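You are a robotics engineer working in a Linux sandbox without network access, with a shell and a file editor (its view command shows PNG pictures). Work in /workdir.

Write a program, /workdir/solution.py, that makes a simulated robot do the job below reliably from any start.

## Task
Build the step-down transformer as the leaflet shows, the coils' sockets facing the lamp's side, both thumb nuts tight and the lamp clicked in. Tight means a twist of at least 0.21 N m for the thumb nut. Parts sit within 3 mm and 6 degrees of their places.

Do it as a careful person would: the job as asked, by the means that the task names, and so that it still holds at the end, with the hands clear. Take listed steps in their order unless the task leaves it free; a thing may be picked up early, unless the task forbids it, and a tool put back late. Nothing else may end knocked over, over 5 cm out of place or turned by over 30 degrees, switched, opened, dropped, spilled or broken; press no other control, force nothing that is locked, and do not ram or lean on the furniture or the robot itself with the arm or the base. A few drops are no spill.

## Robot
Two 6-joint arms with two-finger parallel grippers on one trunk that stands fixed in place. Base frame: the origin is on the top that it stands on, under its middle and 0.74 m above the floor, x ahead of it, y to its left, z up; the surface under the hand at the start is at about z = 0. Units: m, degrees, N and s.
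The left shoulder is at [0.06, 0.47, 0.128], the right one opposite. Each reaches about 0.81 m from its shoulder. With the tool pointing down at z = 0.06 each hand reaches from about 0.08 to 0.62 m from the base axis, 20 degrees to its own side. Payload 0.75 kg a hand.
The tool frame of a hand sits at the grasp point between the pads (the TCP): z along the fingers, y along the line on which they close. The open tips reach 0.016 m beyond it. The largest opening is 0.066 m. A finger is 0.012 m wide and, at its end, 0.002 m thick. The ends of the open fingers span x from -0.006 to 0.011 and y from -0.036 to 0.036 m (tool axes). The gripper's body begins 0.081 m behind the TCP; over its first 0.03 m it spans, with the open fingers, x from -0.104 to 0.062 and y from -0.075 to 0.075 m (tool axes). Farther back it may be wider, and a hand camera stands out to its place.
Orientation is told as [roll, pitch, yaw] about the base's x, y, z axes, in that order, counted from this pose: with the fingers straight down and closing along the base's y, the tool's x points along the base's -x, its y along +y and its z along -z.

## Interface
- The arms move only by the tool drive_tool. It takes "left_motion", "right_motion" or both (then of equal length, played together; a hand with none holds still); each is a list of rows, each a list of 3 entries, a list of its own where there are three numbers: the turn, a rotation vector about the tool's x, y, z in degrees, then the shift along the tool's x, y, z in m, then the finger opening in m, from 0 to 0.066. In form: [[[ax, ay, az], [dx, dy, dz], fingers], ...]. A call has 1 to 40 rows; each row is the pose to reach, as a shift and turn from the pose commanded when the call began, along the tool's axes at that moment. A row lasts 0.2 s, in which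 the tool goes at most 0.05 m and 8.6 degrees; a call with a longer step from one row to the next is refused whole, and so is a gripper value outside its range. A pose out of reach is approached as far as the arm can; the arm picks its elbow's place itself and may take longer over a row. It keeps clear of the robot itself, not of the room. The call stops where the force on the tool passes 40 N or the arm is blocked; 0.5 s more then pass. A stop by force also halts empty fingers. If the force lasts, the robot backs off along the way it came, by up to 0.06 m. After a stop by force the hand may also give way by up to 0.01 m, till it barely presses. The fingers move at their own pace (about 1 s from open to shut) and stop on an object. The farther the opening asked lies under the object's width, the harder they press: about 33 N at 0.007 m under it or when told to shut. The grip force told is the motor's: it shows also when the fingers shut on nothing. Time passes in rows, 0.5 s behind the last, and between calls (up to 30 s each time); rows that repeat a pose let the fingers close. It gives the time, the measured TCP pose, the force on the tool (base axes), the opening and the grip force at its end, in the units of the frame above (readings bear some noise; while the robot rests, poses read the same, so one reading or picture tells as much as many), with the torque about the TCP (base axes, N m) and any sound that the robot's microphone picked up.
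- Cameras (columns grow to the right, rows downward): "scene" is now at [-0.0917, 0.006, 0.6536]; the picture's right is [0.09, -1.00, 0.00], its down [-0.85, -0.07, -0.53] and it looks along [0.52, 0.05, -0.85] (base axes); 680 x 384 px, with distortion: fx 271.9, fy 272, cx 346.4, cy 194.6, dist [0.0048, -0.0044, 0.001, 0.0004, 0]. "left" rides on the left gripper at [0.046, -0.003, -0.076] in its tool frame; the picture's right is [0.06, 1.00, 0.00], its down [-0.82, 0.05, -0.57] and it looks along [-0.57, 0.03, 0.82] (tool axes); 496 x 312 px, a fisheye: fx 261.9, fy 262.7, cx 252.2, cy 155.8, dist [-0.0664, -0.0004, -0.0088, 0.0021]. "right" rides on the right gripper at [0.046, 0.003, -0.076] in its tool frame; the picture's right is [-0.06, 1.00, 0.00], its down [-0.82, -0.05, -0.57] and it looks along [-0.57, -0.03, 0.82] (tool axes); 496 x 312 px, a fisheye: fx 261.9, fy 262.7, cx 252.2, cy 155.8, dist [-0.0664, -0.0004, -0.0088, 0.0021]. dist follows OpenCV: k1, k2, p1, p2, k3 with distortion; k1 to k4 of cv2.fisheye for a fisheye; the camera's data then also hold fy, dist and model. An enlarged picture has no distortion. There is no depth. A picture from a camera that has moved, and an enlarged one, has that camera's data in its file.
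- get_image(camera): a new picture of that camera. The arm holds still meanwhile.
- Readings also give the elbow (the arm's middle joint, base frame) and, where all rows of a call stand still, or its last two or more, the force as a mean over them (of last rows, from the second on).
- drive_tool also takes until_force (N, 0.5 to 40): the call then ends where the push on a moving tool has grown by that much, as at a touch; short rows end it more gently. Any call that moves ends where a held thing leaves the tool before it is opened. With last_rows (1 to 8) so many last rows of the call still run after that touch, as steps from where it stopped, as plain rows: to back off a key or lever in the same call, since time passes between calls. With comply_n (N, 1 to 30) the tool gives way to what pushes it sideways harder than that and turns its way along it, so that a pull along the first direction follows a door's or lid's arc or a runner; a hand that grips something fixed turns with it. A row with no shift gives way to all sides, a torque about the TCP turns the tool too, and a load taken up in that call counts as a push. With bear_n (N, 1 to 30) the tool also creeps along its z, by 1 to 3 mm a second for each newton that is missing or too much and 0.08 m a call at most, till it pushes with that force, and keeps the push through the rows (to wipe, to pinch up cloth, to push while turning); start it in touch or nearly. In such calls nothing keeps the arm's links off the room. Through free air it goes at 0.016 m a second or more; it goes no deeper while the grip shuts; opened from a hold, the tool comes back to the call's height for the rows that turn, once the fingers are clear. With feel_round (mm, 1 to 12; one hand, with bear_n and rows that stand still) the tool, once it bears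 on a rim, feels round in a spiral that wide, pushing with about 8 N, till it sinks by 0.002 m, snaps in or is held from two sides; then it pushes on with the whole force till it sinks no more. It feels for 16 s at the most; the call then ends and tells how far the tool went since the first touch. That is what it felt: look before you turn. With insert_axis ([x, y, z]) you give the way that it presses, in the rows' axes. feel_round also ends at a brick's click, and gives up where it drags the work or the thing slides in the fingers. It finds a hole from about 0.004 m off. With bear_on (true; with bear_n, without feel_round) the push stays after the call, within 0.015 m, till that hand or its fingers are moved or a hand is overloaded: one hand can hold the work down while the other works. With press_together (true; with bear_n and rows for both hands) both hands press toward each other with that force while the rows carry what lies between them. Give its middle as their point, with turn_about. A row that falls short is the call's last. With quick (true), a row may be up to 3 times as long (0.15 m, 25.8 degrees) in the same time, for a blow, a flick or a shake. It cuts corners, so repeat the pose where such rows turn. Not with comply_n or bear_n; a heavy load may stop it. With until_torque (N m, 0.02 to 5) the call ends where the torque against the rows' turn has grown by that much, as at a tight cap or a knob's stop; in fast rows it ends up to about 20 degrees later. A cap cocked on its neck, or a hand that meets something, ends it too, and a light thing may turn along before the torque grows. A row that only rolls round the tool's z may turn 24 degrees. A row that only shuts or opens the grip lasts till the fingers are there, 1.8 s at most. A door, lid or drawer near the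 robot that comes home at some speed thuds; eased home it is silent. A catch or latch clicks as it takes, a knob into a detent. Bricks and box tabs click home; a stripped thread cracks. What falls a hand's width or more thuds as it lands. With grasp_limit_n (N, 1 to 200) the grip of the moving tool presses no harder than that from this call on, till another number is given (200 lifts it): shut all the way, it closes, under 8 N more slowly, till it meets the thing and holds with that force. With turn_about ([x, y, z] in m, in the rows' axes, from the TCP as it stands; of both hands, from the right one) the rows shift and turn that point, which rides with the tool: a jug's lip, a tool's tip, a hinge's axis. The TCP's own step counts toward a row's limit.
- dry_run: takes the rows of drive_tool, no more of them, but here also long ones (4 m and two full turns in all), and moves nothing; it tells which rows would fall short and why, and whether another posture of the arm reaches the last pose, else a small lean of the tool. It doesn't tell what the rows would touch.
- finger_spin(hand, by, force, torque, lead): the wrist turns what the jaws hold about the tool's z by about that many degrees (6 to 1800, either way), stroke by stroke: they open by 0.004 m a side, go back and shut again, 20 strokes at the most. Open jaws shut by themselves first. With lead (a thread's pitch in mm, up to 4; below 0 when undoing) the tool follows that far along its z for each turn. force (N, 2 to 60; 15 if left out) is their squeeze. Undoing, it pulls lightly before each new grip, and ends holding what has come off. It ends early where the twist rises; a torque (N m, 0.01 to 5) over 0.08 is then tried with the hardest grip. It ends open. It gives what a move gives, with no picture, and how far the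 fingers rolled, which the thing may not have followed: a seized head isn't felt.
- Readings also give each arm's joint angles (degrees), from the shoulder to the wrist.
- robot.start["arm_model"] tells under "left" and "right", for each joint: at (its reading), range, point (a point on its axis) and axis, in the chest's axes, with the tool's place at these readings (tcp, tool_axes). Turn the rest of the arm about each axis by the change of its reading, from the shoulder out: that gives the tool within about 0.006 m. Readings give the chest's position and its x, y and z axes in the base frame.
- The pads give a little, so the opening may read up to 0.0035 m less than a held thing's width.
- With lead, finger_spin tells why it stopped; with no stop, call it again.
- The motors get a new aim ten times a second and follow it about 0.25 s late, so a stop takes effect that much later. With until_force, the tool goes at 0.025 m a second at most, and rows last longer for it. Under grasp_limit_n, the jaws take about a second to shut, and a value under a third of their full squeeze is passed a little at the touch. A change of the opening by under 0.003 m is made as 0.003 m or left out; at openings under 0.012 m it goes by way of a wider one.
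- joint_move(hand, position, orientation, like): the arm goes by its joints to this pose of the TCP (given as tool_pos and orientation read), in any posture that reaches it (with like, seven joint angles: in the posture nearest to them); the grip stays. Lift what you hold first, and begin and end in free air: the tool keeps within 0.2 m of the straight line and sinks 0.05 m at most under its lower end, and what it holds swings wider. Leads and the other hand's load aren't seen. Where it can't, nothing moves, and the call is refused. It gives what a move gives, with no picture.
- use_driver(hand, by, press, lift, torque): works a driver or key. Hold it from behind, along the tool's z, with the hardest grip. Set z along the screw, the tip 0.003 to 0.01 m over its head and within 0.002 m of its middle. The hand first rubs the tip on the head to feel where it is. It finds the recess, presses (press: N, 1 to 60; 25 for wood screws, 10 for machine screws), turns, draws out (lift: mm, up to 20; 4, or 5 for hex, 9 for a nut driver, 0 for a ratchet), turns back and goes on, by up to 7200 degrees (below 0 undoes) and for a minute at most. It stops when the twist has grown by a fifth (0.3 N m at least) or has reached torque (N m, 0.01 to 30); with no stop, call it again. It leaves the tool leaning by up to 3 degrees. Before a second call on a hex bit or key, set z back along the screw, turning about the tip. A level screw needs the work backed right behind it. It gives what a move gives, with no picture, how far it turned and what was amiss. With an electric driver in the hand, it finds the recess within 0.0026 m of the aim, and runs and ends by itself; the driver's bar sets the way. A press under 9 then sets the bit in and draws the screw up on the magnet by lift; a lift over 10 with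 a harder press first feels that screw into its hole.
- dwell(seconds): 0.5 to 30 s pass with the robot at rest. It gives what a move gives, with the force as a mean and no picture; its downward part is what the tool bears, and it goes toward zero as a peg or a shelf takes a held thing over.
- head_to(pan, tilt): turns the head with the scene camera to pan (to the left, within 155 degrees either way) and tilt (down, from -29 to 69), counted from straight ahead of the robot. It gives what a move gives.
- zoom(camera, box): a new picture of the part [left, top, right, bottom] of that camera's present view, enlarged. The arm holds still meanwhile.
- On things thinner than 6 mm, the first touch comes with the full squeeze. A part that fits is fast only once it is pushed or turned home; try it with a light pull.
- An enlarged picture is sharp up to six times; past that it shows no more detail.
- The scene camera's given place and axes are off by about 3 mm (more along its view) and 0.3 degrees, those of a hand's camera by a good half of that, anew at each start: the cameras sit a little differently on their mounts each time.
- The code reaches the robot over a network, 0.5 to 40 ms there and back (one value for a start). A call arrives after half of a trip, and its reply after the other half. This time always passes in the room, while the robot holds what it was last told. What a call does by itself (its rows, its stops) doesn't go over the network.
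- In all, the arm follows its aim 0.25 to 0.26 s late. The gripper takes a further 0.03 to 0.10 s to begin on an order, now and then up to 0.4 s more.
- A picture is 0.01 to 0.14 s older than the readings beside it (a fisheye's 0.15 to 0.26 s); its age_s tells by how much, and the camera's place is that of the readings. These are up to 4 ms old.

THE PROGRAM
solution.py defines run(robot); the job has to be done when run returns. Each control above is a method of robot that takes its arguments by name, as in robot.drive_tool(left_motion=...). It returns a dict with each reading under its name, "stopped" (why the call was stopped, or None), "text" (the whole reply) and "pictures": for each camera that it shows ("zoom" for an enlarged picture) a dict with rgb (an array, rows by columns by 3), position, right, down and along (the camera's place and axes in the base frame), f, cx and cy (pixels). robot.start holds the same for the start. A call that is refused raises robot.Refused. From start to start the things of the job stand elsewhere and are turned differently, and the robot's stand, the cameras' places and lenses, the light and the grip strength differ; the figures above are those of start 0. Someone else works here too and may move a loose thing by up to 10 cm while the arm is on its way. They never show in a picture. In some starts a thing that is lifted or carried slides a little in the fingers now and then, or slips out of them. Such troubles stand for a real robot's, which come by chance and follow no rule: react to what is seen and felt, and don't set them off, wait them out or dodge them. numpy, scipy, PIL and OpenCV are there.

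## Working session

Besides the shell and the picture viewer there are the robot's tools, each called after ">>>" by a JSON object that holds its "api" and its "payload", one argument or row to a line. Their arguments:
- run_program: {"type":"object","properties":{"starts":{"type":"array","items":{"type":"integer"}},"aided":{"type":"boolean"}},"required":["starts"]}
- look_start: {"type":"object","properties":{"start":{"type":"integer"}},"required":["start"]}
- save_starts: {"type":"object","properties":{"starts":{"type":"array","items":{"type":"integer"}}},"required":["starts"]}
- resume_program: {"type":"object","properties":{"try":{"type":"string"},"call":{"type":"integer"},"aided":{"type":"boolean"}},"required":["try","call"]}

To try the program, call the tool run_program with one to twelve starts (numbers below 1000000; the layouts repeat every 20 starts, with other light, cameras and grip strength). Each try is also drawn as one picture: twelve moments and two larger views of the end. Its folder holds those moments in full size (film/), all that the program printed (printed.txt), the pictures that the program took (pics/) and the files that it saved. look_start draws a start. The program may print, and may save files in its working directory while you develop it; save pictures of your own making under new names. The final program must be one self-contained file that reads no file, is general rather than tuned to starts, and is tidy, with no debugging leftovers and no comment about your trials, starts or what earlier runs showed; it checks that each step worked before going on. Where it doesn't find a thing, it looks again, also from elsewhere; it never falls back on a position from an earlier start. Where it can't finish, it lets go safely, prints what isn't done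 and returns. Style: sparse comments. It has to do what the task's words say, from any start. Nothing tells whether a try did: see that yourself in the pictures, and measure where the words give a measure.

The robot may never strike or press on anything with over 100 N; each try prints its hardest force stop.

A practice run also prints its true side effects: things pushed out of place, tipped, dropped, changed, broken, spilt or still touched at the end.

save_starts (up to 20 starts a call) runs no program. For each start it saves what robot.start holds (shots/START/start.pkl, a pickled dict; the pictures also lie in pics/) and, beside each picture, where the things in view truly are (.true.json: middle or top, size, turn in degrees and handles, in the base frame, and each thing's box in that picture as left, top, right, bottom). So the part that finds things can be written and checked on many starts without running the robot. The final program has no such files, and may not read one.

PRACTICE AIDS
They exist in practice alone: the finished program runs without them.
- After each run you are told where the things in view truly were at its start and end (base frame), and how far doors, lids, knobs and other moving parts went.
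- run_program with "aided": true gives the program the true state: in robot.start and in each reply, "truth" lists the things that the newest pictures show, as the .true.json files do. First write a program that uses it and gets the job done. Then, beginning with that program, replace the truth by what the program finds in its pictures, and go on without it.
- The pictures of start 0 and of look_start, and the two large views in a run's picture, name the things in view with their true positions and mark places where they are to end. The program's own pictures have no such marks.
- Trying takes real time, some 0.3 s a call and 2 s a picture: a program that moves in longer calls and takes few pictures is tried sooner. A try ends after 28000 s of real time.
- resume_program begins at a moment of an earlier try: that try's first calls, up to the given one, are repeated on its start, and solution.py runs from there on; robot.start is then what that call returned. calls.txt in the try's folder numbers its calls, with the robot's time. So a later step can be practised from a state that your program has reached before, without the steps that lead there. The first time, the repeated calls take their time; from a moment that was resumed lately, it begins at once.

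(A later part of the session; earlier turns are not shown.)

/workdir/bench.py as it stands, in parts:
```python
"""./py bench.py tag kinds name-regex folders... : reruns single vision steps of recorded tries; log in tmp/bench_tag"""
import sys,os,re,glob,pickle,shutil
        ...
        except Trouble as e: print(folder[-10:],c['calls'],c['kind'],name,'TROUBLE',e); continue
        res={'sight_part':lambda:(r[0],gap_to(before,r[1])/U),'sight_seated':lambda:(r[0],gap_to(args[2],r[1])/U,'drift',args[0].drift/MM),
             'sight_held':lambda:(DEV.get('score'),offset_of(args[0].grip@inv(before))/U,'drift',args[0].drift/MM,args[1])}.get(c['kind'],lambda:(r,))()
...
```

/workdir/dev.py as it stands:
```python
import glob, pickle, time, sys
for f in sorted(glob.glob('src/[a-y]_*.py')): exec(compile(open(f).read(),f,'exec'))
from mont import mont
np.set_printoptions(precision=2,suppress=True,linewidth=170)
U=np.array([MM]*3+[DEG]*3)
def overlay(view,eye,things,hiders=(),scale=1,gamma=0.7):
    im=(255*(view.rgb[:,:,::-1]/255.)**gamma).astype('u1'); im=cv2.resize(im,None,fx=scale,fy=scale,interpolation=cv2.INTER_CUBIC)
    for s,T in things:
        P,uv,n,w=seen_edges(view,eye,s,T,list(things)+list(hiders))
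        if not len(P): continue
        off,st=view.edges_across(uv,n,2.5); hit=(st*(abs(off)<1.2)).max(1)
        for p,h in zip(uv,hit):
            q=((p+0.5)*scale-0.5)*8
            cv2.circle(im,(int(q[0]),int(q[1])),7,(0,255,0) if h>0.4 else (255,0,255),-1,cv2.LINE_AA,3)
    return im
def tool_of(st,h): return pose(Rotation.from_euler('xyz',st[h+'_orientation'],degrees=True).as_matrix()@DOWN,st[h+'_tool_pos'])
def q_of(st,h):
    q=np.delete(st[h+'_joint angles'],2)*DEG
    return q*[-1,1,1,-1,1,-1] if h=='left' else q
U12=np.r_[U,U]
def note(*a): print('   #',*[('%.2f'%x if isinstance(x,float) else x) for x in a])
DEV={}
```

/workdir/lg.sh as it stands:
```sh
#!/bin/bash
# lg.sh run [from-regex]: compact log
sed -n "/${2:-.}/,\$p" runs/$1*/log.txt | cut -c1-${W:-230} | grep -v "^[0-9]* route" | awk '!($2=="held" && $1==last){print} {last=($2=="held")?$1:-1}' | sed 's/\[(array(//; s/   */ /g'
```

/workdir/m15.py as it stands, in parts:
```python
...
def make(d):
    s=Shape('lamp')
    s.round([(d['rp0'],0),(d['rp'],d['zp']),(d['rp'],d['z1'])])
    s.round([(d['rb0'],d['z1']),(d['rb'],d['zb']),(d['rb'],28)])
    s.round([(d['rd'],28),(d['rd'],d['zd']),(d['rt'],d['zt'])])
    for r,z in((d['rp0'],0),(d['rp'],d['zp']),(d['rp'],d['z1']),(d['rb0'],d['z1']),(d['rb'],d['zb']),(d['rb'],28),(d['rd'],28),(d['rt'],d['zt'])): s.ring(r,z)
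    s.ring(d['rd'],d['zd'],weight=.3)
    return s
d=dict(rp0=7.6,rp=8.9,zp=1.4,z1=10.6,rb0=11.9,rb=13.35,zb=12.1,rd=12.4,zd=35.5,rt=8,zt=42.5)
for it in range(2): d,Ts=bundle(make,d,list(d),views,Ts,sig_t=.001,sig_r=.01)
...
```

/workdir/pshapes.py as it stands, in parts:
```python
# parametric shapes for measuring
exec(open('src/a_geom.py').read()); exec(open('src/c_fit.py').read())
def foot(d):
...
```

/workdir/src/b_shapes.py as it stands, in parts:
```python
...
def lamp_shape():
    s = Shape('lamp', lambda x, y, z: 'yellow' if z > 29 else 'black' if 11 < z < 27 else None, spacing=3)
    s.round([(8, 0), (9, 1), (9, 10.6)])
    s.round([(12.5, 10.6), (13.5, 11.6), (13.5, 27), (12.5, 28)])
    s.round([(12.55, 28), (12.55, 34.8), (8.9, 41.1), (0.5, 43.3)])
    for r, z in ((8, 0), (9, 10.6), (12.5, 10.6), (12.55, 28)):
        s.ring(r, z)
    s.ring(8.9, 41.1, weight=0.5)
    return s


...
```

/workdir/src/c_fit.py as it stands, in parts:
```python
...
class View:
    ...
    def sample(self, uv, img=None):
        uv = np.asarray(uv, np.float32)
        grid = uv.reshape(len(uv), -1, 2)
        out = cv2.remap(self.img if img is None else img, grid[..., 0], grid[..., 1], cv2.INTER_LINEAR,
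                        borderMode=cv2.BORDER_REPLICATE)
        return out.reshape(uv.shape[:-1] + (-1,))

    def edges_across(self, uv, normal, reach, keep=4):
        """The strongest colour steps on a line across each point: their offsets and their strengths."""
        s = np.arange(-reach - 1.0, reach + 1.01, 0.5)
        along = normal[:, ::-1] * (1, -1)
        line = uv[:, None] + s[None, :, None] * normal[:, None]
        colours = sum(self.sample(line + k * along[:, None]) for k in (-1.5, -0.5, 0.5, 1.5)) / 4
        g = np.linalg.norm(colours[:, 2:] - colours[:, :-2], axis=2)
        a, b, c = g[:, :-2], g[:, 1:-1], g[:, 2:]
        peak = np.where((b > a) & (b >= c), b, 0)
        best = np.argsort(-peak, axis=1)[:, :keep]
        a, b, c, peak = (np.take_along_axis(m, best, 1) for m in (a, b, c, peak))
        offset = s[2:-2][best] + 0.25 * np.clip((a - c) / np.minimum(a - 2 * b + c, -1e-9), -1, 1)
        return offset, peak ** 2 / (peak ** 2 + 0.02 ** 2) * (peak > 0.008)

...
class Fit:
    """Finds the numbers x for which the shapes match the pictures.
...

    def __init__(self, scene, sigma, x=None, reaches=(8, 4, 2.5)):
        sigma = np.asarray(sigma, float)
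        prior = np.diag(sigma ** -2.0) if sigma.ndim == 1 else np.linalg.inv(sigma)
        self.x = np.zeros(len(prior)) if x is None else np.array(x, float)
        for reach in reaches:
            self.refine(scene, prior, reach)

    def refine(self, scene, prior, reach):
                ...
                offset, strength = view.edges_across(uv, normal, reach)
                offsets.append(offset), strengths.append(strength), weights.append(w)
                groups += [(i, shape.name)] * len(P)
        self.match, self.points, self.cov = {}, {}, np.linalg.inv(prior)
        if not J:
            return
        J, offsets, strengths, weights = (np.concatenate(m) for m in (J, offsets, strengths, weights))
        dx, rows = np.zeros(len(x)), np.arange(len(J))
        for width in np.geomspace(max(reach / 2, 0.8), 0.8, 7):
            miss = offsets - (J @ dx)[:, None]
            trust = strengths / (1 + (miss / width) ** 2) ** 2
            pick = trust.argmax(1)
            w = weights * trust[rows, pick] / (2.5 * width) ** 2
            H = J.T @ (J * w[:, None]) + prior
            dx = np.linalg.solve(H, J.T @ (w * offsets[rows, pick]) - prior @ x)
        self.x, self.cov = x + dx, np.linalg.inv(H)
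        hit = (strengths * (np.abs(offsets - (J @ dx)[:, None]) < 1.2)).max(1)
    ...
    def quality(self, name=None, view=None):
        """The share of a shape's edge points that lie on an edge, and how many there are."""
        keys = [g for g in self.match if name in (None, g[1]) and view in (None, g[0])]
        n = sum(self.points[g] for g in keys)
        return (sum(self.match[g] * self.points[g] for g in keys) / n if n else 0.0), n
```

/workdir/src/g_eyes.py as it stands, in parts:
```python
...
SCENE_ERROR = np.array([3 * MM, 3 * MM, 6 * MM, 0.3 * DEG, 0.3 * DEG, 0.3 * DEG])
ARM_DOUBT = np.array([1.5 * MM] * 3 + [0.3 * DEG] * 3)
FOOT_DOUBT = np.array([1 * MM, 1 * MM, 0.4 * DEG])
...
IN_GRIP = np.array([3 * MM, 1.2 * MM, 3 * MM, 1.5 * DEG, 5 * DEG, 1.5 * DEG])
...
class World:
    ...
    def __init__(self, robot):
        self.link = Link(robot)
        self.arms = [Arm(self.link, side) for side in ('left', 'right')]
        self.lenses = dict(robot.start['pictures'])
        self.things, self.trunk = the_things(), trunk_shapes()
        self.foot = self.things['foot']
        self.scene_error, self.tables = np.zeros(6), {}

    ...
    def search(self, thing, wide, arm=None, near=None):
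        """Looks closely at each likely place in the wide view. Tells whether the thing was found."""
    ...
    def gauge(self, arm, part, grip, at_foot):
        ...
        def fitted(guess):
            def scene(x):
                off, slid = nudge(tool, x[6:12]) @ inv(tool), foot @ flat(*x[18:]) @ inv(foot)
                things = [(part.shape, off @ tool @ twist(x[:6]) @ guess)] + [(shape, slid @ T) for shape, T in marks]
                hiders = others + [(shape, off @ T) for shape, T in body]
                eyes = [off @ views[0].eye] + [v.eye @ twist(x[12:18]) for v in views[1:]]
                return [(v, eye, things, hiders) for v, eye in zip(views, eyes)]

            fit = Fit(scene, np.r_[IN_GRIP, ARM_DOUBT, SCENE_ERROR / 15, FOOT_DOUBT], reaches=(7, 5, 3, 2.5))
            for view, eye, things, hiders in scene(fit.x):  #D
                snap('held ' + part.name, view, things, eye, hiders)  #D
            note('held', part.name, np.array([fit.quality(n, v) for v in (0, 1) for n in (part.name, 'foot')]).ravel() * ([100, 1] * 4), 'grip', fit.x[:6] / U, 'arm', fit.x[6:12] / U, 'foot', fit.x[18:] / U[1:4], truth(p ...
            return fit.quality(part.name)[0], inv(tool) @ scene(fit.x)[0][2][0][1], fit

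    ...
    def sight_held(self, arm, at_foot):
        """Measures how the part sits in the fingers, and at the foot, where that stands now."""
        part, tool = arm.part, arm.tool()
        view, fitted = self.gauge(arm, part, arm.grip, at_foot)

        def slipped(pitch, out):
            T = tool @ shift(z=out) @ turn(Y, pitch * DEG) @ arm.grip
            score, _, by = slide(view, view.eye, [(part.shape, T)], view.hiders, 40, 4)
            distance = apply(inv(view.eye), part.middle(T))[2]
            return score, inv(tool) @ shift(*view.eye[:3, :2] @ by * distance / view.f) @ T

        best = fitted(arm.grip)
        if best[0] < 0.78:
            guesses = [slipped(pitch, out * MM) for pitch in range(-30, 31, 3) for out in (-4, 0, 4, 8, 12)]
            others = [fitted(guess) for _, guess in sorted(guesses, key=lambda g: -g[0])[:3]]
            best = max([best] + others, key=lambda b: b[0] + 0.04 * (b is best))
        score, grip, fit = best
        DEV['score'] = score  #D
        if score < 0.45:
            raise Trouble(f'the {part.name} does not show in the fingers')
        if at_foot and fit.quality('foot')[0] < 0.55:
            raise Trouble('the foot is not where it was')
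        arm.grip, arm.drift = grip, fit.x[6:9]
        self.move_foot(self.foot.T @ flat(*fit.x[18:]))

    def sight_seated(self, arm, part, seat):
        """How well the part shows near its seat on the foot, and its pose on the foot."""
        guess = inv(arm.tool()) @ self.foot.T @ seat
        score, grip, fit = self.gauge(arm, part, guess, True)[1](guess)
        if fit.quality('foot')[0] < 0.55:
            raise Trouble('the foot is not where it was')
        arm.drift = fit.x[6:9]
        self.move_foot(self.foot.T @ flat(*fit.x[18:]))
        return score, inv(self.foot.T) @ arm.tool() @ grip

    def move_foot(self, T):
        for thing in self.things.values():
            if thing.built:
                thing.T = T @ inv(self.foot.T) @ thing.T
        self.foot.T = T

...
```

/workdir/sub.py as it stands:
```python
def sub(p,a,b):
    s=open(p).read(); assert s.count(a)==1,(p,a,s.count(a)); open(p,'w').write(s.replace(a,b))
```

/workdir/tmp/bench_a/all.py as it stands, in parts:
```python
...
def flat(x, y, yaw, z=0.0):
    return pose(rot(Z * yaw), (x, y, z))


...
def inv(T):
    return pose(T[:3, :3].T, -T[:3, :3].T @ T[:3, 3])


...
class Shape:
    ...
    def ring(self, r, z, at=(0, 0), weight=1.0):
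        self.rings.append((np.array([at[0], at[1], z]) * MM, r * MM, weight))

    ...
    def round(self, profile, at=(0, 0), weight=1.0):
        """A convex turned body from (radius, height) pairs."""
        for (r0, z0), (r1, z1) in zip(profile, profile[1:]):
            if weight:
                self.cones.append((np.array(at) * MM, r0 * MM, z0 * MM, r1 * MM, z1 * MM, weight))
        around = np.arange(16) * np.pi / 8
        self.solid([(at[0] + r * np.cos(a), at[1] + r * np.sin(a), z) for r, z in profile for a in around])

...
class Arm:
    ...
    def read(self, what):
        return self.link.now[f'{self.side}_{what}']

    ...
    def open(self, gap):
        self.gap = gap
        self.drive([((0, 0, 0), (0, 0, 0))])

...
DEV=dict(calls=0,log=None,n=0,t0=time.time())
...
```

View /workdir/tmp/m.png

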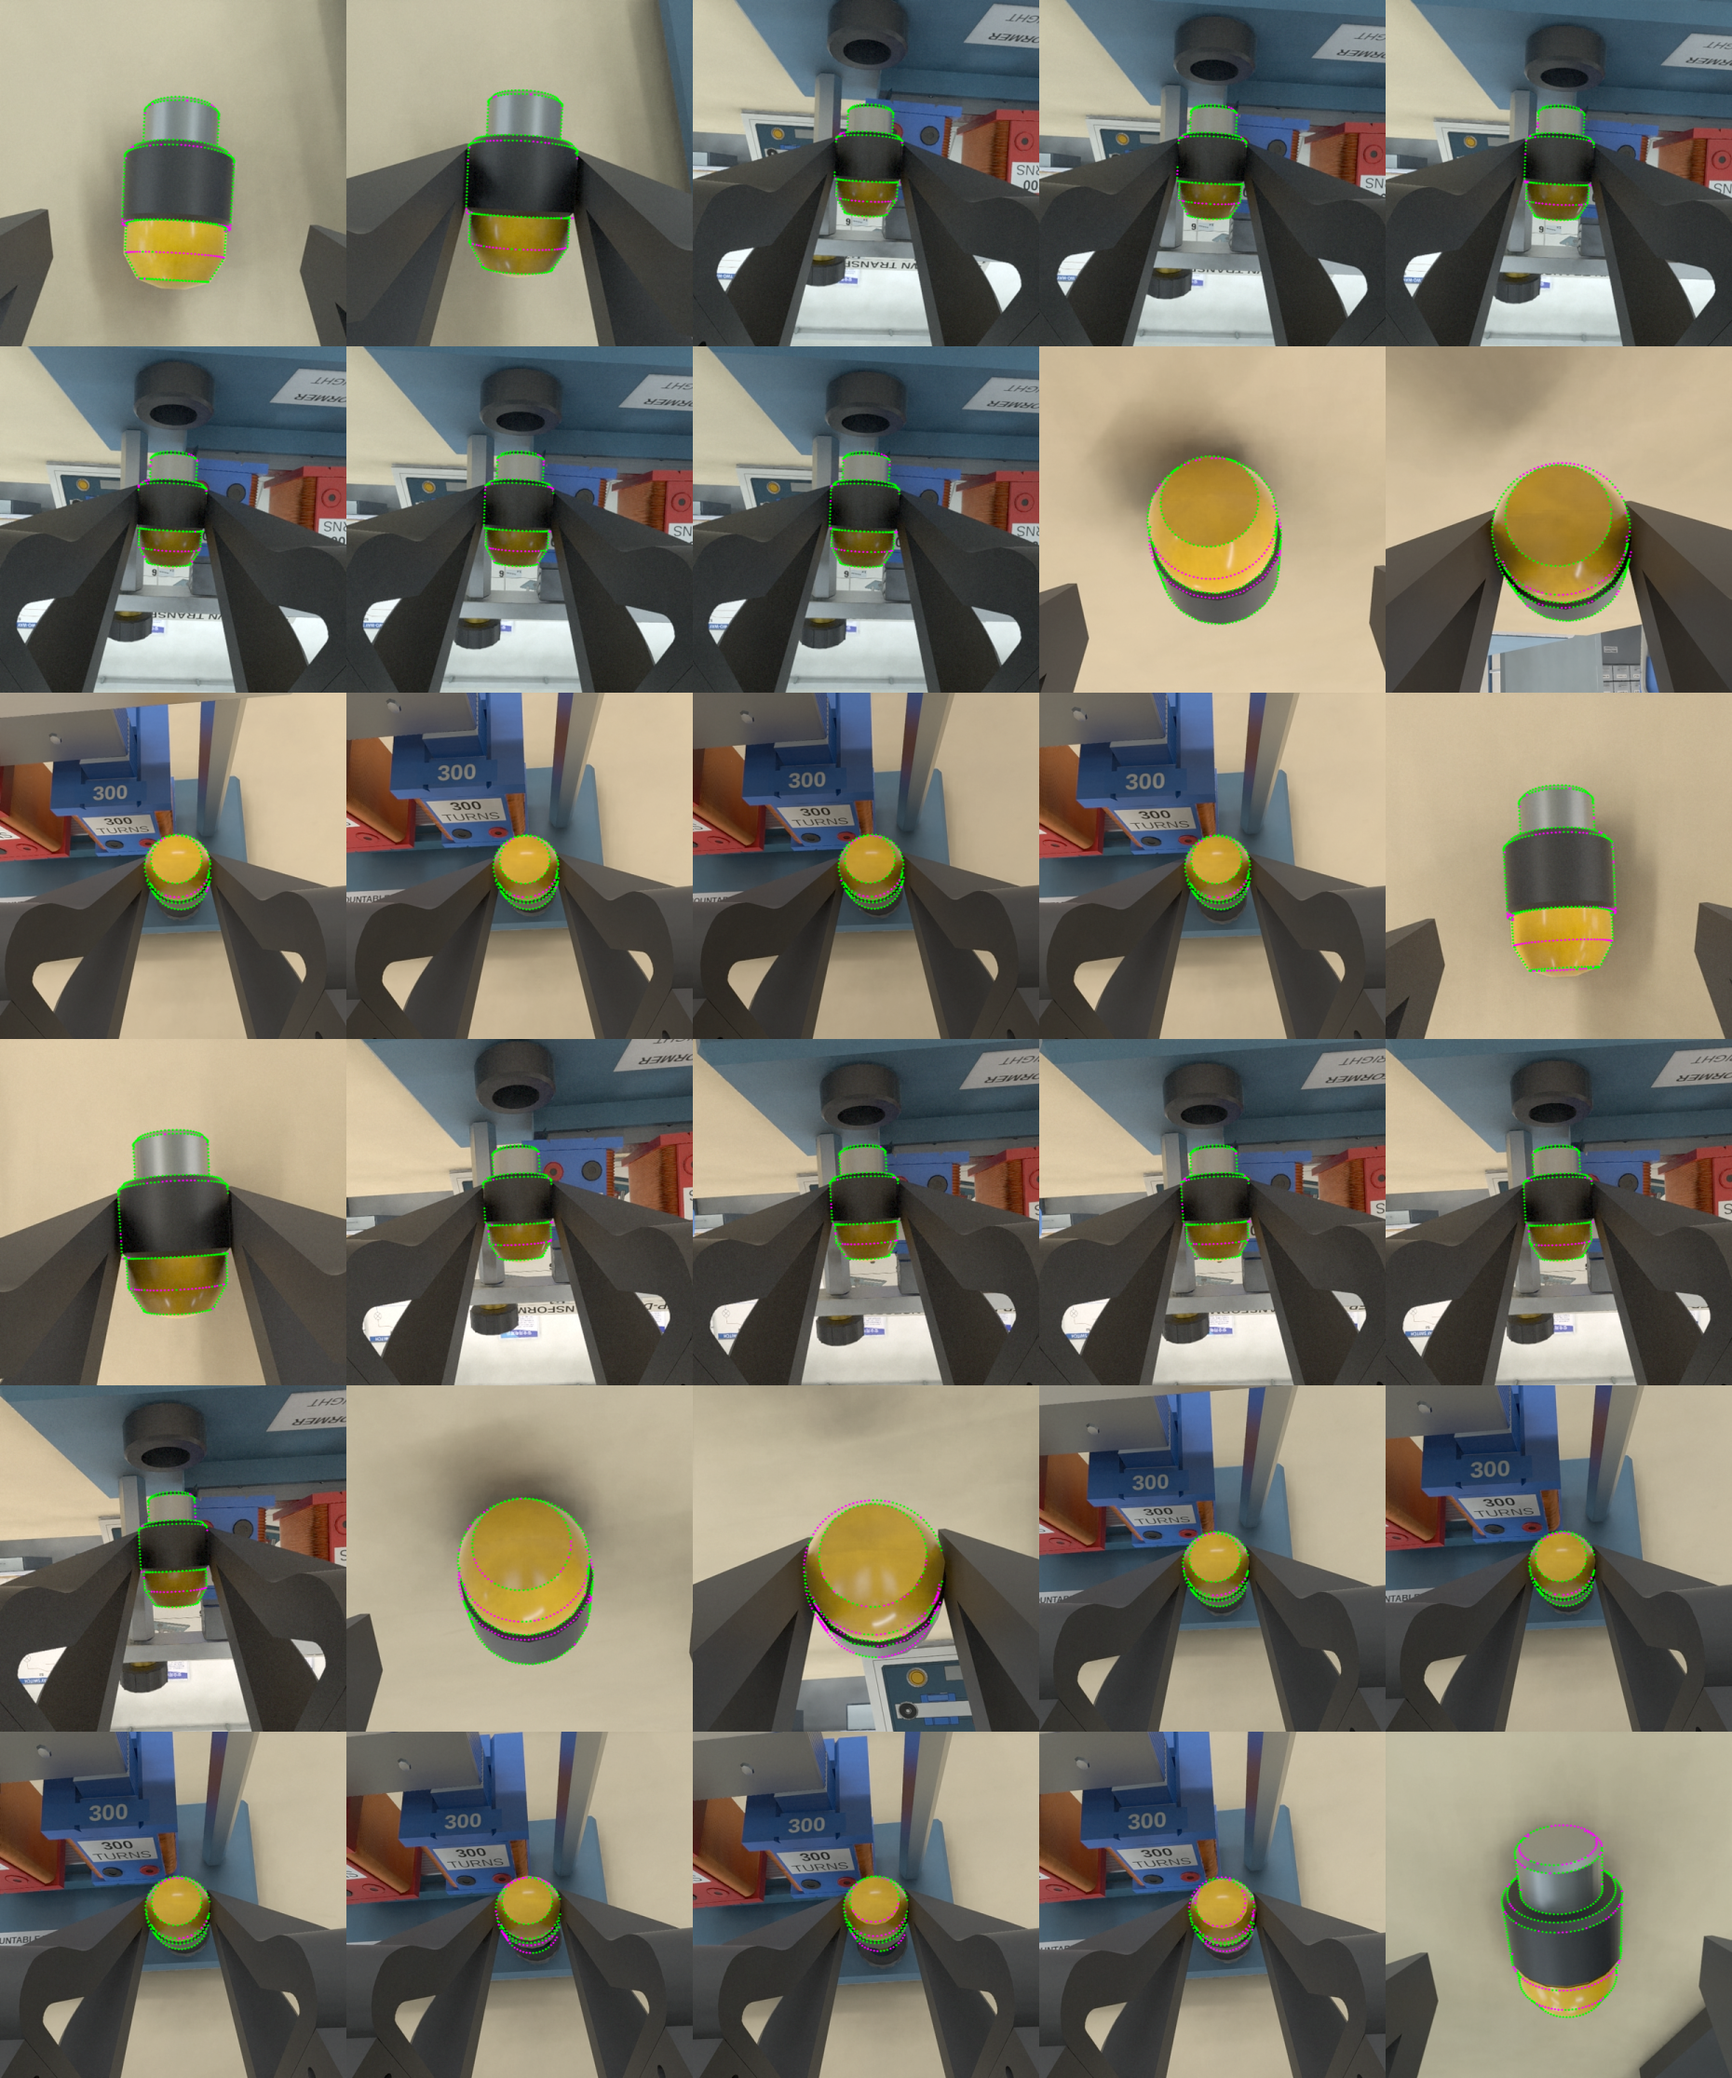

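```bash
cd /workdir && sed -i "s/(d\['rb'\],28)/(d['rb'],d['zc'])/g; s/^d=dict(rp0=7.6/d=dict(zc=27,rp0=7.6/; s/rt=8,zt=42.5/rt=8.8,zt=41.1/; s/    s.ring(d\['rd'\],d\['zd'\],weight=.3)//" m15.py && FINEST=0.001 ./py m15.py | tail -1; for s in 0 4; do W=200 ./lg.sh 024_start$s "PLAN lamp" | grep -v suits | cut -c1-210; done
```

```text
zc=26.58(0.02) rp0=8.04(0.06) rp=8.99(0.02) zp=1.06(0.03) z1=10.50(0.03) rb0=11.86(0.04) rb=13.30(0.02) zb=11.96(0.03) rd=12.40(0.02) zd=35.05(0.10) rt=8.85(0.02) zt=40.98(0.03)
389 PLAN lamp True 3.12 left g4 at[ 9.5 0. 27.5] y[-0. -1. -0.] z[-0.9 0. -0.5] | c0.6 gap49 p[182.9 119.7 13.5] q[-79 35 83 13 90 18] | c2.6 gap49 p[257. -7.4 16.4] q[ -88 40 86 67
393 part lamp 0.79 [0.3 -1 -0.4 -0.1 0 -0.3] (([180 97 14] -105.00 90))
394 settle [0.7 1.5 -4 0.2 -0.2 -0.2]
395 settle [-0.3 1.3 -1.2 0.3 0.1 0]
396 settle [-0.4 -0.5 1 -0.4 0.1 0]
397 closed 25.50 32.90 [0.3 1.4 -1.7 0.5 0 0.1]
399 held lamp [85 155.3 0 0 0 0 0 0] grip [0.4 0.1 -0.4 -0.1 -0.3 0.1] arm [0 0 0 0 0 0] foot [0 0 0] (([180 98 35] -105.00 90))
399 CHECKPOINT picked lamp t=575 real=495
403 held lamp [86.4 96.2 77.8 280.1 0 0 85.4 301.5] grip [-0.1 0.1 0.2 0.1 0.4 -0.3] arm [0.3 0.6 -0.6 0.1 -0.2 0.1] foot [-0.1 0 0] (([259 -8 69] -179.00 0))
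406 held lamp [84.8 96.8 81.3 290.1 0 0 82.7 331] grip [-0.4 -0.6 -0.5 0.2 0.1 0] arm [0.4 0.5 -0.8 0 -0.2 0] foot [0 0 0] (([258 -9 63] 180.00 0))
407 settle [-0.5 -0.9 1.9 -0.2 0 0.1]
408 settle [-0.6 -0.7 0.1 0 0 0]
409 settle [-0.6 0.8 -0.8 0.2 0.2 -0.2]
410 press 3.00 0 [0.7 -1.1 9.5 -0.5 -0.5 0] (-2.80 1.50 9.50)
411 press 3.00 7 [0.6 -0.7 9.2 -0.4 -0.5 0] (-1.90 5.70 14.60)
415 held lamp [83.5 99.2 81.2 287.5 0 0 84.1 325.3] grip [-0.6 -0.2 -0.6 0.2 0.4 -0.3] arm [0.3 0.5 -0.7 0 -0.1 0.1] foot [0 0 0] (([257 -11 61] -180.00 0))
416 settle [-0.9 0 -0.9 0.1 0 0]
417 settle [0 -0.1 0.8 -0.1 0.1 0]
418 press 3.00 0 [0.5 -2.1 10.6 -0.5 -0.4 -0.2] (-1.20 1.50 6.90)
419 press 3.00 7 [0.5 -2 10.6 -0.6 -0.7 -0.3] (-0.40 -2.60 13.50)
423 held lamp [81.5 97.3 81.4 294 0 0 85.2 334.6] grip [-0.4 -0.5 -0.7 0.3 0.2 -0.2] arm [0.4 0.5 -0.7 0.1 -0.2 0.1] foot [0 0 0] (([256 -9 65] 180.00 0))
424 settle [1.1 1.9 -1.5 0.3 -0.2 0.3]
425 settle [0.6 0.1 0 0.1 0.2 0.1]
426 settle [0.9 0.5 -0.3 -0.3 0 0.1]
427 press 3.00 0 [0.5 -0.8 9.6 -0.3 -0.6 -0.2] (-2.50 2.20 9.90)
428 press 3.00 7 [0.8 -0.6 9.4 -0.4 -0.9 -0.2] (-3.40 0.80 16.00)
432 held lamp [83.6 97.2 82.3 291.4 0 0 85.8 332.1] grip [-0.4 -0.5 -0.6 0.2 0.4 -0.1] arm [0.5 0.6 -0.9 0.1 -0.2 0.1] foot [0 0 0] (([258 -10 62] 180.00 1))
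433 settle [0.2 1.2 -1 0.3 -0.1 0.2]
434 settle [-0.2 -0.4 0 0 0 -0.1]
435 press 3.00 0 [1.5 -0.4 9.5 -0.5 -0.6 0.3] (-2.80 1.50 8.90)
436 press 3.00 7 [1.2 -0.4 9.2 -0.2 -0.9 0] (-3.80 7.90 16.30)
440 held lamp [81.4 96.4 81.6 290.7 0 0 84.3 338.5] grip [-0.5 -0.6 -0.8 0.1 0.1 0] arm [0.4 0.4 -0.8 0.1 -0.2 0.1] foot [0 0 0] (([257 -10 61] -180.00 1))
441 settle [-0.8 0.4 -0.9 0.5 0.1 -0.1]
442 settle [-0.4 -0.4 1.3 -0.2 -0.1 0]
443 settle [-0.3 -0.1 -0.4 0 -0.1 0]
444 press 3.00 0 [0.4 -0.1 3.6 -0.3 -0.1 0.2] (1.40 -2.10 2.10)
445 press 0.00 4 [0.4 0 1.2 0 -0.2 0] (1.20 -1.50 6.50)
446 press 0.00 8 [0.6 -0.2 1.1 0.1 -0.4 0] (0.10 -3.60 12.70)
447 press 0.00 12 [0.7 -0.5 1 0.1 -0.4 -0.2] (-0.40 -3.10 14.30)
448 press 0.00 16 [0.6 -0.3 0.5 0 -0.4 -0.2] (0.50 -2.20 18.20)
449 press 0.00 20 [0.6 -0.3 0.5 -0.1 -0.4 -0.1] (-1.20 0.30 20.90)
450 press 0.00 24 [0.7 -0.3 0.5 -0.1 -0.5 -0.1] (-0.10 0.60 26.00)
451 press 0.00 28 [0.7 -0.4 0.5 -0.2 -0.5 -0.1] (-1.20 0.60 29.50)
453 TEXT drive_tool heard: snap
456 held lamp [69.3 104.9 73.8 465.7 0 0 81.1 500.9] grip [-0.8 -0.2 -2.3 0 2.1 0.3] arm [0.6 0.4 -0.9 0.2 -0.2 0.1] foot [0.1 0 0] (([258 -10 38] -179.00 0))
456 RESULT lamp 0.69 [-0.5 -2.5 -0.3 -2 0.4 -0.1] (([258 -10 38] -179.00 0)) (([295 50 66] -90.00 0))
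458 CHECKPOINT END t=642 real=563
389 PLAN lamp True 2.73 right g27 at[ 7.8 0. 29.8] y[0. 1. 0.] z[-0.7 0. -0.7] | c1.3 gap49 p[ 286.6 -208.5 13.5] q[ 79 14 130 -58 58 134] | c1.5 gap49 p[ 312.1 -108.9 16.4] q[ 75 19 114 -6
392 part lamp 0.82 [2.4 -0.6 -0.6 0 0.1 -0.3] (([262 -205 14] 166.00 90))
393 settle [3.5 -2 -3.8 -0.5 0.1 -0.1]
394 settle [0 0.4 0.2 0.1 -0.1 0.1]
395 closed 25.40 33.50 [0.8 -0.6 -0.9 -0.3 0 0]
397 held lamp [30.5 101.3 0 0 0 0 0 0] grip [0.2 0.2 -0.5 0.1 -0.2 0.2] arm [0 0 0 0 0 0] foot [0 0 0] (([263 -203 36] 69.00 90))
397 CHECKPOINT picked lamp t=632 real=540
401 held lamp [91.5 42.9 41.2 330.7 36.2 4 80.6 276.8] grip [0.2 0 -0.3 0 -0.1 0] arm [-0.1 -0.1 -0.2 -0.1 0.2 0.2] foot [0 0 0.2] (([307 -110 70] 180.00 1))
404 held lamp [89.4 42.9 42.7 330.5 55.4 3.8 85.9 273.1] grip [0.3 -0.1 -0.2 0 0.2 0] arm [-0.9 0 0.8 -0.1 0 0.3] foot [0.1 0 0] (([308 -110 63] 180.00 1))
405 settle [0 -0.2 0.3 0 0.1 0.2]
406 press 3.00 0 [1 0.9 11 0.3 -0.8 0] (-5.80 -3.70 14.50)
407 press 3.00 7 [1.2 0.8 11 0.3 -0.9 0.1] (-4.70 -2.30 20.30)
411 held lamp [81.5 41.3 79.2 319.7 70.3 4.1 86.6 277.2] grip [0.2 0.2 -1 0 -4.3 0] arm [-0.2 1.1 -0.1 -0.1 0.1 0.3] foot [0.1 0.1 0] (([307 -109 62] 180.00 1))
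412 settle [-0.5 0.2 0.5 0 0 -0.2]
413 press 3.00 0 [0.9 0.8 11.3 0.8 -0.9 -0.1] (-5.50 -5.10 14.60)
414 press 3.00 7 [1.1 0.8 11.4 0.6 -1 0.1] (-4.60 -8.10 19.10)
418 held lamp [83.5 41 79.6 320.8 53 7.1 84.4 299.1] grip [0.3 1.1 -0.1 -0.1 -0.4 0.1] arm [-0.1 1.3 -0.5 -0.2 0.2 0.2] foot [0.1 0 0] (([309 -109 63] 179.00 3))
419 settle [0 -0.4 0.1 -0.1 -0.2 -0.3]
420 press 3.00 0 [0.4 0.8 10.9 0.4 -0.5 0] (-4.70 -4.50 14.00)
421 press 3.00 7 [0.6 0.7 11 0.3 -0.8 0.1] (-5.90 -7.10 20.90)
425 held lamp [57.7 44.3 79 327.5 68.8 7.7 87 295] grip [0.7 0.8 0.5 0 0.8 0.2] arm [-0.2 1.4 -0.3 -0.1 0.2 0.2] foot [0 0 0] (([311 -110 63] 179.00 4))
426 settle [-0.2 0.1 -0.9 0.1 0 -0.1]
427 press 3.00 0 [2.3 -0.3 9.2 0.2 -0.6 -0.3] (-4.80 -3.80 13.30)
428 press 3.00 7 [2.4 -0.4 9.2 0.2 -0.7 -0.1] (-4.80 -2.60 19.20)
432 held lamp [44.8 48.2 77.1 332.6 87.2 4.4 84.5 269.7] grip [0.3 0.3 0.3 0 -0.6 0] arm [0 1.3 -0.4 -0.2 0.2 0.2] foot [0 0 0] (([307 -111 64] 179.00 1))
433 settle [-0.8 0.7 0.9 0.3 0.2 0.2]
434 settle [-0.4 -0.8 -1.1 -0.2 0.2 -0.2]
435 settle [0.5 -0.6 -0.4 -0.2 -0.1 -0.2]
436 press 3.00 0 [0.9 -0.8 3.5 -0.3 -0.5 0] (1.60 1.10 4.10)
437 press 0.00 4 [1.1 -1 -0.1 -0.4 -0.3 -0.1] (1.30 1.50 8.70)
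438 press 0.00 8 [1.1 -1.1 -0.2 -0.4 -0.4 -0.1] (1.80 3.30 10.50)
439 TEXT drive_tool heard: snap
439 press 0.00 12 [1.2 -0.7 -1.1 -0.4 -0.4 0] (2.50 -0.90 13.40)
444 held lamp [24.7 63.5 44.3 457 81.5 17 87.3 380.3] grip [-0.1 0 1 -0.1 0 -0.2] arm [-0.6 -0.2 0.5 -0.1 0.3 0] foot [-0.2 -0.1 -0.2] (([308 -110 38] 179.00 0))
444 RESULT lamp 0.37 [0.7 0 -0.5 -0.3 -0.3 0.3] (([308 -110 38] 179.00 0)) (([345 -50 66] -90.00 0))
446 CHECKPOINT END t=703 real=616
```

```bash
cd /workdir && for s in 0 1 2 4 6; do echo "== $s"; grep -E "CHECKPOINT picked| press |pulled" runs/024_start$s/log.txt | awk '/CHECKPOINT/{printf "\n%s %s: ",$4,$5; next} /pulled/{printf "pull%s ", $3; next} {gsub(/[\[\]()]/,""); printf "%s(%s,%s,%s) ", ($4>0?"F":""),$5,$6,$7}'; echo; done | cut -c1-330
```

```text
== 0

core t=93: (0.3,0.2,4.9) (0,-0.6,-0.3) 
red coil: (0.5,-1,50.6) (0.9,-1.2,0) 
blue coil: (-0.7,-0.5,48) (0,0.3,-0.3) 
yoke t=207: (1,0.9,0.1) 
clamp bar: (-0.7,-0.5,13.4) (-0.4,-0.4,-0.7) 
first thumb: (-0.3,-0.7,9.3) pull3.58 (0.1,-1.5,9.1) pull3.27 (0.5,0.8,7.4) pull-0.00 
second thumb: (0.9,0.7,9.3) pull0.11 
lamp t=575: (0.7,-1.1,9.5) F(0.6,-0.7,9.2) (0.5,-2.1,10.6) F(0.5,-2,10.6) (0.5,-0.8,9.6) F(0.8,-0.6,9.4) (1.5,-0.4,9.5) F(1.2,-0.4,9.2) (0.4,-0.1,3.6) F(0.4,0,1.2) F(0.6,-0.2,1.1) F(0.7,-0.5,1) F(0.6,-0.3,0.5) F(0.6,-0.3,0.5) F(0.7,-0.3,0.5) F(0.7,-0.4,0.5) 
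== 1

core t=109: (0.8,-0.2,4.9) (0.6,-0.2,-0.5) 
red coil: (0.2,0.8,50.3) (0.6,-0.4,0.1) 
blue coil: (-0.1,-1.2,52.2) (-1.2,-1.5,3.2) F(-1.5,-1.7,-0.4) 
yoke t=223: (0,-0.6,0.7) 
clamp bar: (-0.5,1.2,12.6) (0,0.6,0.1) 
first thumb: (0.2,-0.1,6.9) pull0.21 
second thumb: (0.9,0.1,6.5) pull0.11 
lamp t=613: (2.1,2.8,10.7) F(2.1,2.6,10.7) (0.7,0.4,9.4) F(0.9,0.2,9.5) (0.3,0.5,10.1) F(0.2,-0.4,1.6) F(0.3,-0.3,1.7) F(0.6,0.1,1.6) F(0.7,0.1,1.7) F(0.6,0,1.7) F(0.4,-0.8,0.7) 
== 2

core t=95: (1,2.1,10.4) F(-0.1,-0.7,0.9) (0.5,0.3,-0.6) 
red coil: (0.3,0.4,50.7) (0.4,-0.5,0) 
blue coil: (-0.6,0.3,48.6) (0.1,0.4,-0.1) 
yoke t=232: (0.8,1.3,0.3) 
clamp bar: (-0.9,1,11.8) (-0.8,1,1.8) 
first thumb: (2,0.3,9) pull7.90 (0.6,0.8,5.8) pull0.19 
second thumb: (1,-0.1,7.1) pull0.31 
lamp t=652: (1.7,3.7,10.4) F(1.7,3.8,10.3) (1,2,10) F(1.1,2.2,9.9) (1.4,2.7,10) F(1.4,2.8,9.8) (1.3,0.4,2.7) F(1.5,-0.3,1) F(1.4,-0.3,0.8) F(1.4,-0.2,0.7) F(1.4,-0.3,0.6) F(1.4,-0.2,0.5) F(0.9,0.2,-0.4) 
== 4

core t=96: (-0.1,-0.9,9.3) F(-0.4,0.3,2.2) (0.2,-0.5,-0.9) 
red coil: (-0.6,0.4,48.9) (0.3,0.4,0.2) 
blue coil: (0.5,0.5,48.6) (0.5,0.4,0.1) 
yoke t=261: (0.9,0.4,0.1) 
clamp bar: (0,0.3,14.8) (0.5,-0.1,0.1) 
first thumb: (0,0.7,6.1) pull0.10 
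second thumb: (-0.3,-0.3,7.5) pull-0.00 
lamp t=632: (1,0.9,11) F(1.2,0.8,11) (0.9,0.8,11.3) F(1.1,0.8,11.4) (0.4,0.8,10.9) F(0.6,0.7,11) (2.3,-0.3,9.2) F(2.4,-0.4,9.2) (0.9,-0.8,3.5) F(1.1,-1,-0.1) F(1.1,-1.1,-0.2) F(1.2,-0.7,-1.1) 
== 6

core t=116: (-0.4,0.6,3.9) (-0.3,0.7,-0.9) 
red coil: (-0.7,-0.1,50.2) (-0.6,-0.4,-0.1) 
blue coil: (0.2,0.7,50.7) (0,0.6,0.2) 
yoke t=258: (-0.2,0.5,0) 
clamp bar: (-0.3,-0.4,13.7) (-0.3,-1,0.3) 
first thumb: (1.2,0.4,6.7) pull0.11 
second thumb: (0.9,0.6,7.2) pull-0.01 
```

```bash
cd /workdir && python3 - <<'E'
from sub import sub
sub('src/b_shapes.py','''    s.round([(8, 0), (9, 1), (9, 10.6)])
    s.round([(12.5, 10.6), (13.5, 11.6), (13.5, 27), (12.5, 28)])
    s.round([(12.55, 28), (12.55, 34.8), (8.9, 41.1), (0.5, 43.3)])
    for r, z in ((8, 0), (9, 10.6), (12.5, 10.6), (12.55, 28)):
        s.ring(r, z)
    s.ring(8.9, 41.1, weight=0.5)
''','''    s.round([(8, 0), (9, 1.1), (9, 10.5)])
    s.round([(11.9, 10.5), (13.35, 12), (13.35, 26.6), (11.9, 28)])
    s.round([(12.4, 28), (12.4, 35), (8.85, 41), (0.5, 43)])
    for r, z, weight in ((8, 0, 0.4), (9, 1.1, 0.5), (9, 10.5, 1), (11.9, 10.5, 0.4), (13.35, 12, 0.7), (13.35, 26.6, 0.5),
                         (12.4, 28, 1), (8.85, 41, 0.5)):
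        s.ring(r, z, weight=weight)
''')
sub('src/c_fit.py','''        s = np.arange(-reach - 1.0, reach + 1.01, 0.5)
        along = normal[:, ::-1] * (1, -1)
        line = uv[:, None] + s[None, :, None] * normal[:, None]
        colours = sum(self.sample(line + k * along[:, None]) for k in (-1.5, -0.5, 0.5, 1.5)) / 4
''','''        grain = max(1.0, reach / 7)
        img = cv2.GaussianBlur(self.img, (0, 0), np.sqrt(grain ** 2 - 1)) if grain > 1 else self.img
        s = np.arange(-reach - grain, reach + 1.01 * grain, grain / 2)
        along = grain * normal[:, ::-1] * (1, -1)
        line = uv[:, None] + s[None, :, None] * normal[:, None]
        colours = sum(self.sample(line + k * along[:, None], img) for k in (-1.5, -0.5, 0.5, 1.5)) / 4
''')
sub('src/c_fit.py','''offset = s[2:-2][best] + 0.25 * np.clip''','''offset = s[2:-2][best] + grain / 4 * np.clip''')
sub('src/c_fit.py','''np.geomspace(max(reach / 2, 0.8), 0.8, 7)''','''np.geomspace(reach / 2, 0.8 * max(1.0, reach / 7), 7)''')
sub('src/c_fit.py','''    def __init__(self, scene, sigma, x=None, reaches=(8, 4, 2.5)):
        sigma = np.asarray(sigma, float)
        prior = np.diag(sigma ** -2.0) if sigma.ndim == 1 else np.linalg.inv(sigma)
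''','''    def __init__(self, scene, sigma, x=None, reaches=(7, 5, 3, 2.5)):
        prior = np.diag(np.asarray(sigma) ** -2.0)
''')
s=open('src/c_fit.py').read()
s+='''

def sure_fit(scene, sigma):
    """The best of several fits, some of which begin with a blurred picture and so draw in from farther off."""
    return max((Fit(scene, sigma, None, coarse + (7, 5, 3, 2.5)) for coarse in TRACKS), key=lambda fit: fit.quality()[0])
import os; TRACKS = eval(os.environ.get('TRACKS', '((), (12,), (22, 14, 10))'))  #D
'''
open('src/c_fit.py','w').write(s)
sub('src/g_eyes.py','''fit = Fit(scene, np.r_[IN_GRIP, ARM_DOUBT, SCENE_ERROR / 15, FOOT_DOUBT], reaches=(7, 5, 3, 2.5))''','''fit = sure_fit(scene, np.r_[IN_GRIP, ARM_DOUBT, SCENE_ERROR / 15, FOOT_DOUBT])''')
sub('src/g_eyes.py','''        DEV['score'] = score  #D''','''        DEV['score'] = (score, fit.quality('foot', 0)[0], fit.quality()[0])  #D''')
sub('src/g_eyes.py','''        arm.drift = fit.x[6:9]
        self.move_foot(self.foot.T @ flat(*fit.x[18:]))
        return score''','''        arm.drift = fit.x[6:9]
        DEV['score'] = (score, fit.quality('foot', 0)[0], fit.quality()[0])  #D
        self.move_foot(self.foot.T @ flat(*fit.x[18:]))
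        return score''')
sub('bench.py',"'sight_seated':lambda:(r[0],","'sight_seated':lambda:(DEV.get('score'),")
E
cat > cmpb.py <<'E'
import sys,re,numpy as np
tabs=[{tuple(l.split()[:3]):l for l in open(f)} for f in sys.argv[1:]]
keys=[k for k in tabs[0] if all(k in t for t in tabs)]
def sc(l):
    m=re.search(r' \(([\d.]+) ([\d.]+) ([\d.]+)\)',l)
    if m: return [float(x) for x in m.groups()]
    m=re.search(r' (\d\.\d\d) \[',l); return [float(m[1])]*3 if m else [0,0,0]
S=np.array([[sc(t[k]) for k in keys] for t in tabs])
for f,s,t in zip(sys.argv[1:],S,tabs): print(f,'mean',s.mean(0).round(3),'n<.6',(s[:,0]<.6).sum(),((s[:,1]<.6)&(s[:,1]>0)).sum(),'time %.0f'%sum(float(t[k].split()[-1][:-1]) for k in keys if t[k].endswith('s\n')))
for i,k in enumerate(keys):
    if np.ptp(S[:,i],axis=0).max()>0.12 or S[-1,i,0]<0.6:
        for t in tabs: print(t[k].rstrip()[4:150])
        print()
E
r(){ FINEST=$2 TRACKS=$3 ./py bench.py $1 sight_held,sight_seated . runs/024* > tmp/b$1.txt; }
time ( (r a 0.001 '((),)'; r c 0.33 '((),(12,),(22,14,10))') & (r b 0.33 '((),)'; r d 0.33 '((14,10),)';  r e 0.33 '((22,14,10),)'); wait); python3 cmpb.py tmp/b{a,b,d,e,c}.txt | head -120
```

```text
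tmp/ba.txt mean [0.809 0.59  0.767] n<.6 4 4 time 118
tmp/bb.txt mean [0.813 0.59  0.769] n<.6 3 2 time 110
tmp/bd.txt mean [0.819 0.591 0.773] n<.6 1 1 time 148
tmp/be.txt mean [0.819 0.591 0.774] n<.6 1 1 time 158
tmp/bc.txt mean [0.822 0.591 0.775] n<.6 1 1 time 314
start0 176 seated yoke (0.57 0.91 0.66) [0.6 -0.2 1.6 0.2 -0.1 -0.1] drift [-0.3 -0.4 0] 0.4s
start0 176 seated yoke (0.54 0.90 0.65) [0.5 -0.1 1.6 0.2 -0.1 -0.1] drift [-0.4 -0.4 0] 0.4s
start0 176 seated yoke (0.86 0.89 0.70) [-0.5 1.5 -0.2 0.9 -0.2 -0.2] drift [-0.8 0.1 -0.2] 0.5s
start0 176 seated yoke (0.83 0.89 0.72) [0.1 1.6 0.2 1.7 -0.3 -0.2] drift [-1 -0.4 0] 0.6s
start0 176 seated yoke (0.83 0.89 0.72) [0.1 1.6 0.2 1.7 -0.3 -0.2] drift [-1 -0.4 0] 1.5s

start4 66 held core (0.56 0.00 0.56) [0.1 0 0.2 -0.3 -0.1 0] drift [0 0 0] False 0.8s
start4 66 held core (0.56 0.00 0.56) [0.1 0 0.2 -0.3 -0.1 0] drift [0 0 0] False 0.9s
start4 66 held core (0.56 0.00 0.56) [0.1 0 0.2 -0.2 -0.1 0] drift [0 0 0] False 1.0s
start4 66 held core (0.56 0.00 0.56) [0.1 0 0.2 -0.2 -0.1 0] drift [0 0 0] False 1.0s
start4 66 held core (0.57 0.00 0.57) [0.1 0 0.2 -0.2 -0.1 0] drift [0 0 0] False 1.1s

start4 127 held red coil (0.62 0.83 0.78) [3 2 9.7 0.3 3.1 -0.2] drift [0.6 -0.8 -0.4] True 2.0s
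start4 127 held red coil (0.62 0.83 0.78) [3 2 9.7 0.3 3.1 -0.2] drift [0.6 -0.8 -0.4] True 2.0s
start4 127 held red coil (0.87 0.86 0.86) [2.8 -1.2 8.8 0 3.1 0] drift [1.3 -0.7 0.3] True 2.5s
start4 127 held red coil (0.87 0.86 0.86) [2.8 -1.2 8.8 0 3.1 0] drift [1.3 -0.7 0.3] True 2.5s
start4 127 held red coil (0.87 0.86 0.86) [2.8 -1.2 8.8 0 3.1 0] drift [1.3 -0.7 0.3] True 4.3s

start4 191 seated yoke (0.52 0.90 0.70) [-0.4 -1.3 1.1 -0.7 0.1 -0.1] drift [-0.9 -0.2 -1.3] 0.4s
start4 191 seated yoke (0.75 0.89 0.75) [-0.3 0.6 -0.6 0.4 -0.3 -0.1] drift [-0.9 -0.7 -1.2] 0.4s
start4 191 seated yoke (0.79 0.89 0.76) [-0.3 0.6 -0.6 0.2 -0.2 -0.3] drift [-0.9 -0.7 -1.4] 0.5s
start4 191 seated yoke (0.78 0.89 0.76) [-0.3 0.6 -0.6 0.2 -0.2 -0.3] drift [-0.9 -0.7 -1.4] 0.6s
start4 191 seated yoke (0.78 0.89 0.76) [-0.3 0.6 -0.6 0.2 -0.2 -0.3] drift [-0.9 -0.7 -1.4] 1.3s

start4 399 held lamp (0.90 0.41 0.61) [0.2 0.1 -0.8 0.2 -1 -0.1] drift [-0.1 -0.1 -0.3] True 0.5s
start4 399 held lamp (0.93 0.77 0.68) [0.1 -1.6 -0.7 0.2 -1.1 -0.1] drift [-0.1 1.6 -0.3] True 0.5s
start4 399 held lamp (0.92 0.79 0.69) [0.1 -1.9 -1.5 0.2 -0.7 -0.1] drift [-0.6 1.9 0.1] True 0.9s
start4 399 held lamp (0.92 0.79 0.68) [0.1 -1.9 -1.5 0.2 -0.7 -0.1] drift [-0.6 1.9 0.1] True 0.9s
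start4 399 held lamp (0.92 0.79 0.69) [0.1 -1.8 -1.3 0.2 -0.8 -0.1] drift [-0.5 1.8 0.1] True 1.8s

start4 402 held lamp (0.90 0.43 0.58) [0.4 0.1 -1.5 0.1 -0.6 -0.4] drift [-0.6 -0.2 0.5] True 0.5s
start4 402 held lamp (0.90 0.73 0.66) [0 -1.5 -0.7 0.2 -0.8 -0.2] drift [-0.3 1.5 -0.3] True 0.5s
start4 402 held lamp (0.91 0.75 0.67) [0.3 -1.7 -1.8 0.3 -0.6 -0.2] drift [-0.9 1.6 0.8] True 0.9s
start4 402 held lamp (0.90 0.75 0.67) [0.3 -1.7 -1.8 0.3 -0.6 -0.2] drift [-0.9 1.6 0.8] True 0.8s
start4 402 held lamp (0.91 0.75 0.67) [0.3 -1.7 -1.8 0.3 -0.6 -0.2] drift [-0.9 1.6 0.8] True 1.8s

start4 442 seated lamp (0.31 0.44 0.57) [0.7 -0.4 0 -0.3 0 0.1] drift [-0.6 -0.2 0.5] 0.4s
start4 442 seated lamp (0.31 0.42 0.59) [0.7 -0.6 0.1 -0.5 -0.1 0.2] drift [-0.7 -0.2 0.5] 0.4s
start4 442 seated lamp (0.83 0.71 0.67) [0 -0.2 0.9 0.4 -0.2 -0.6] drift [-0.9 1.9 0.7] 0.7s
start4 442 seated lamp (0.83 0.71 0.67) [0 -0.2 0.9 0.4 -0.2 -0.6] drift [-0.9 1.9 0.7] 0.7s
start4 442 seated lamp (0.83 0.71 0.67) [0 -0.2 0.9 0.4 -0.2 -0.6] drift [-0.9 1.9 0.7] 1.5s

real	7m25.556s
user	14m12.542s
sys	0m1.589s
```

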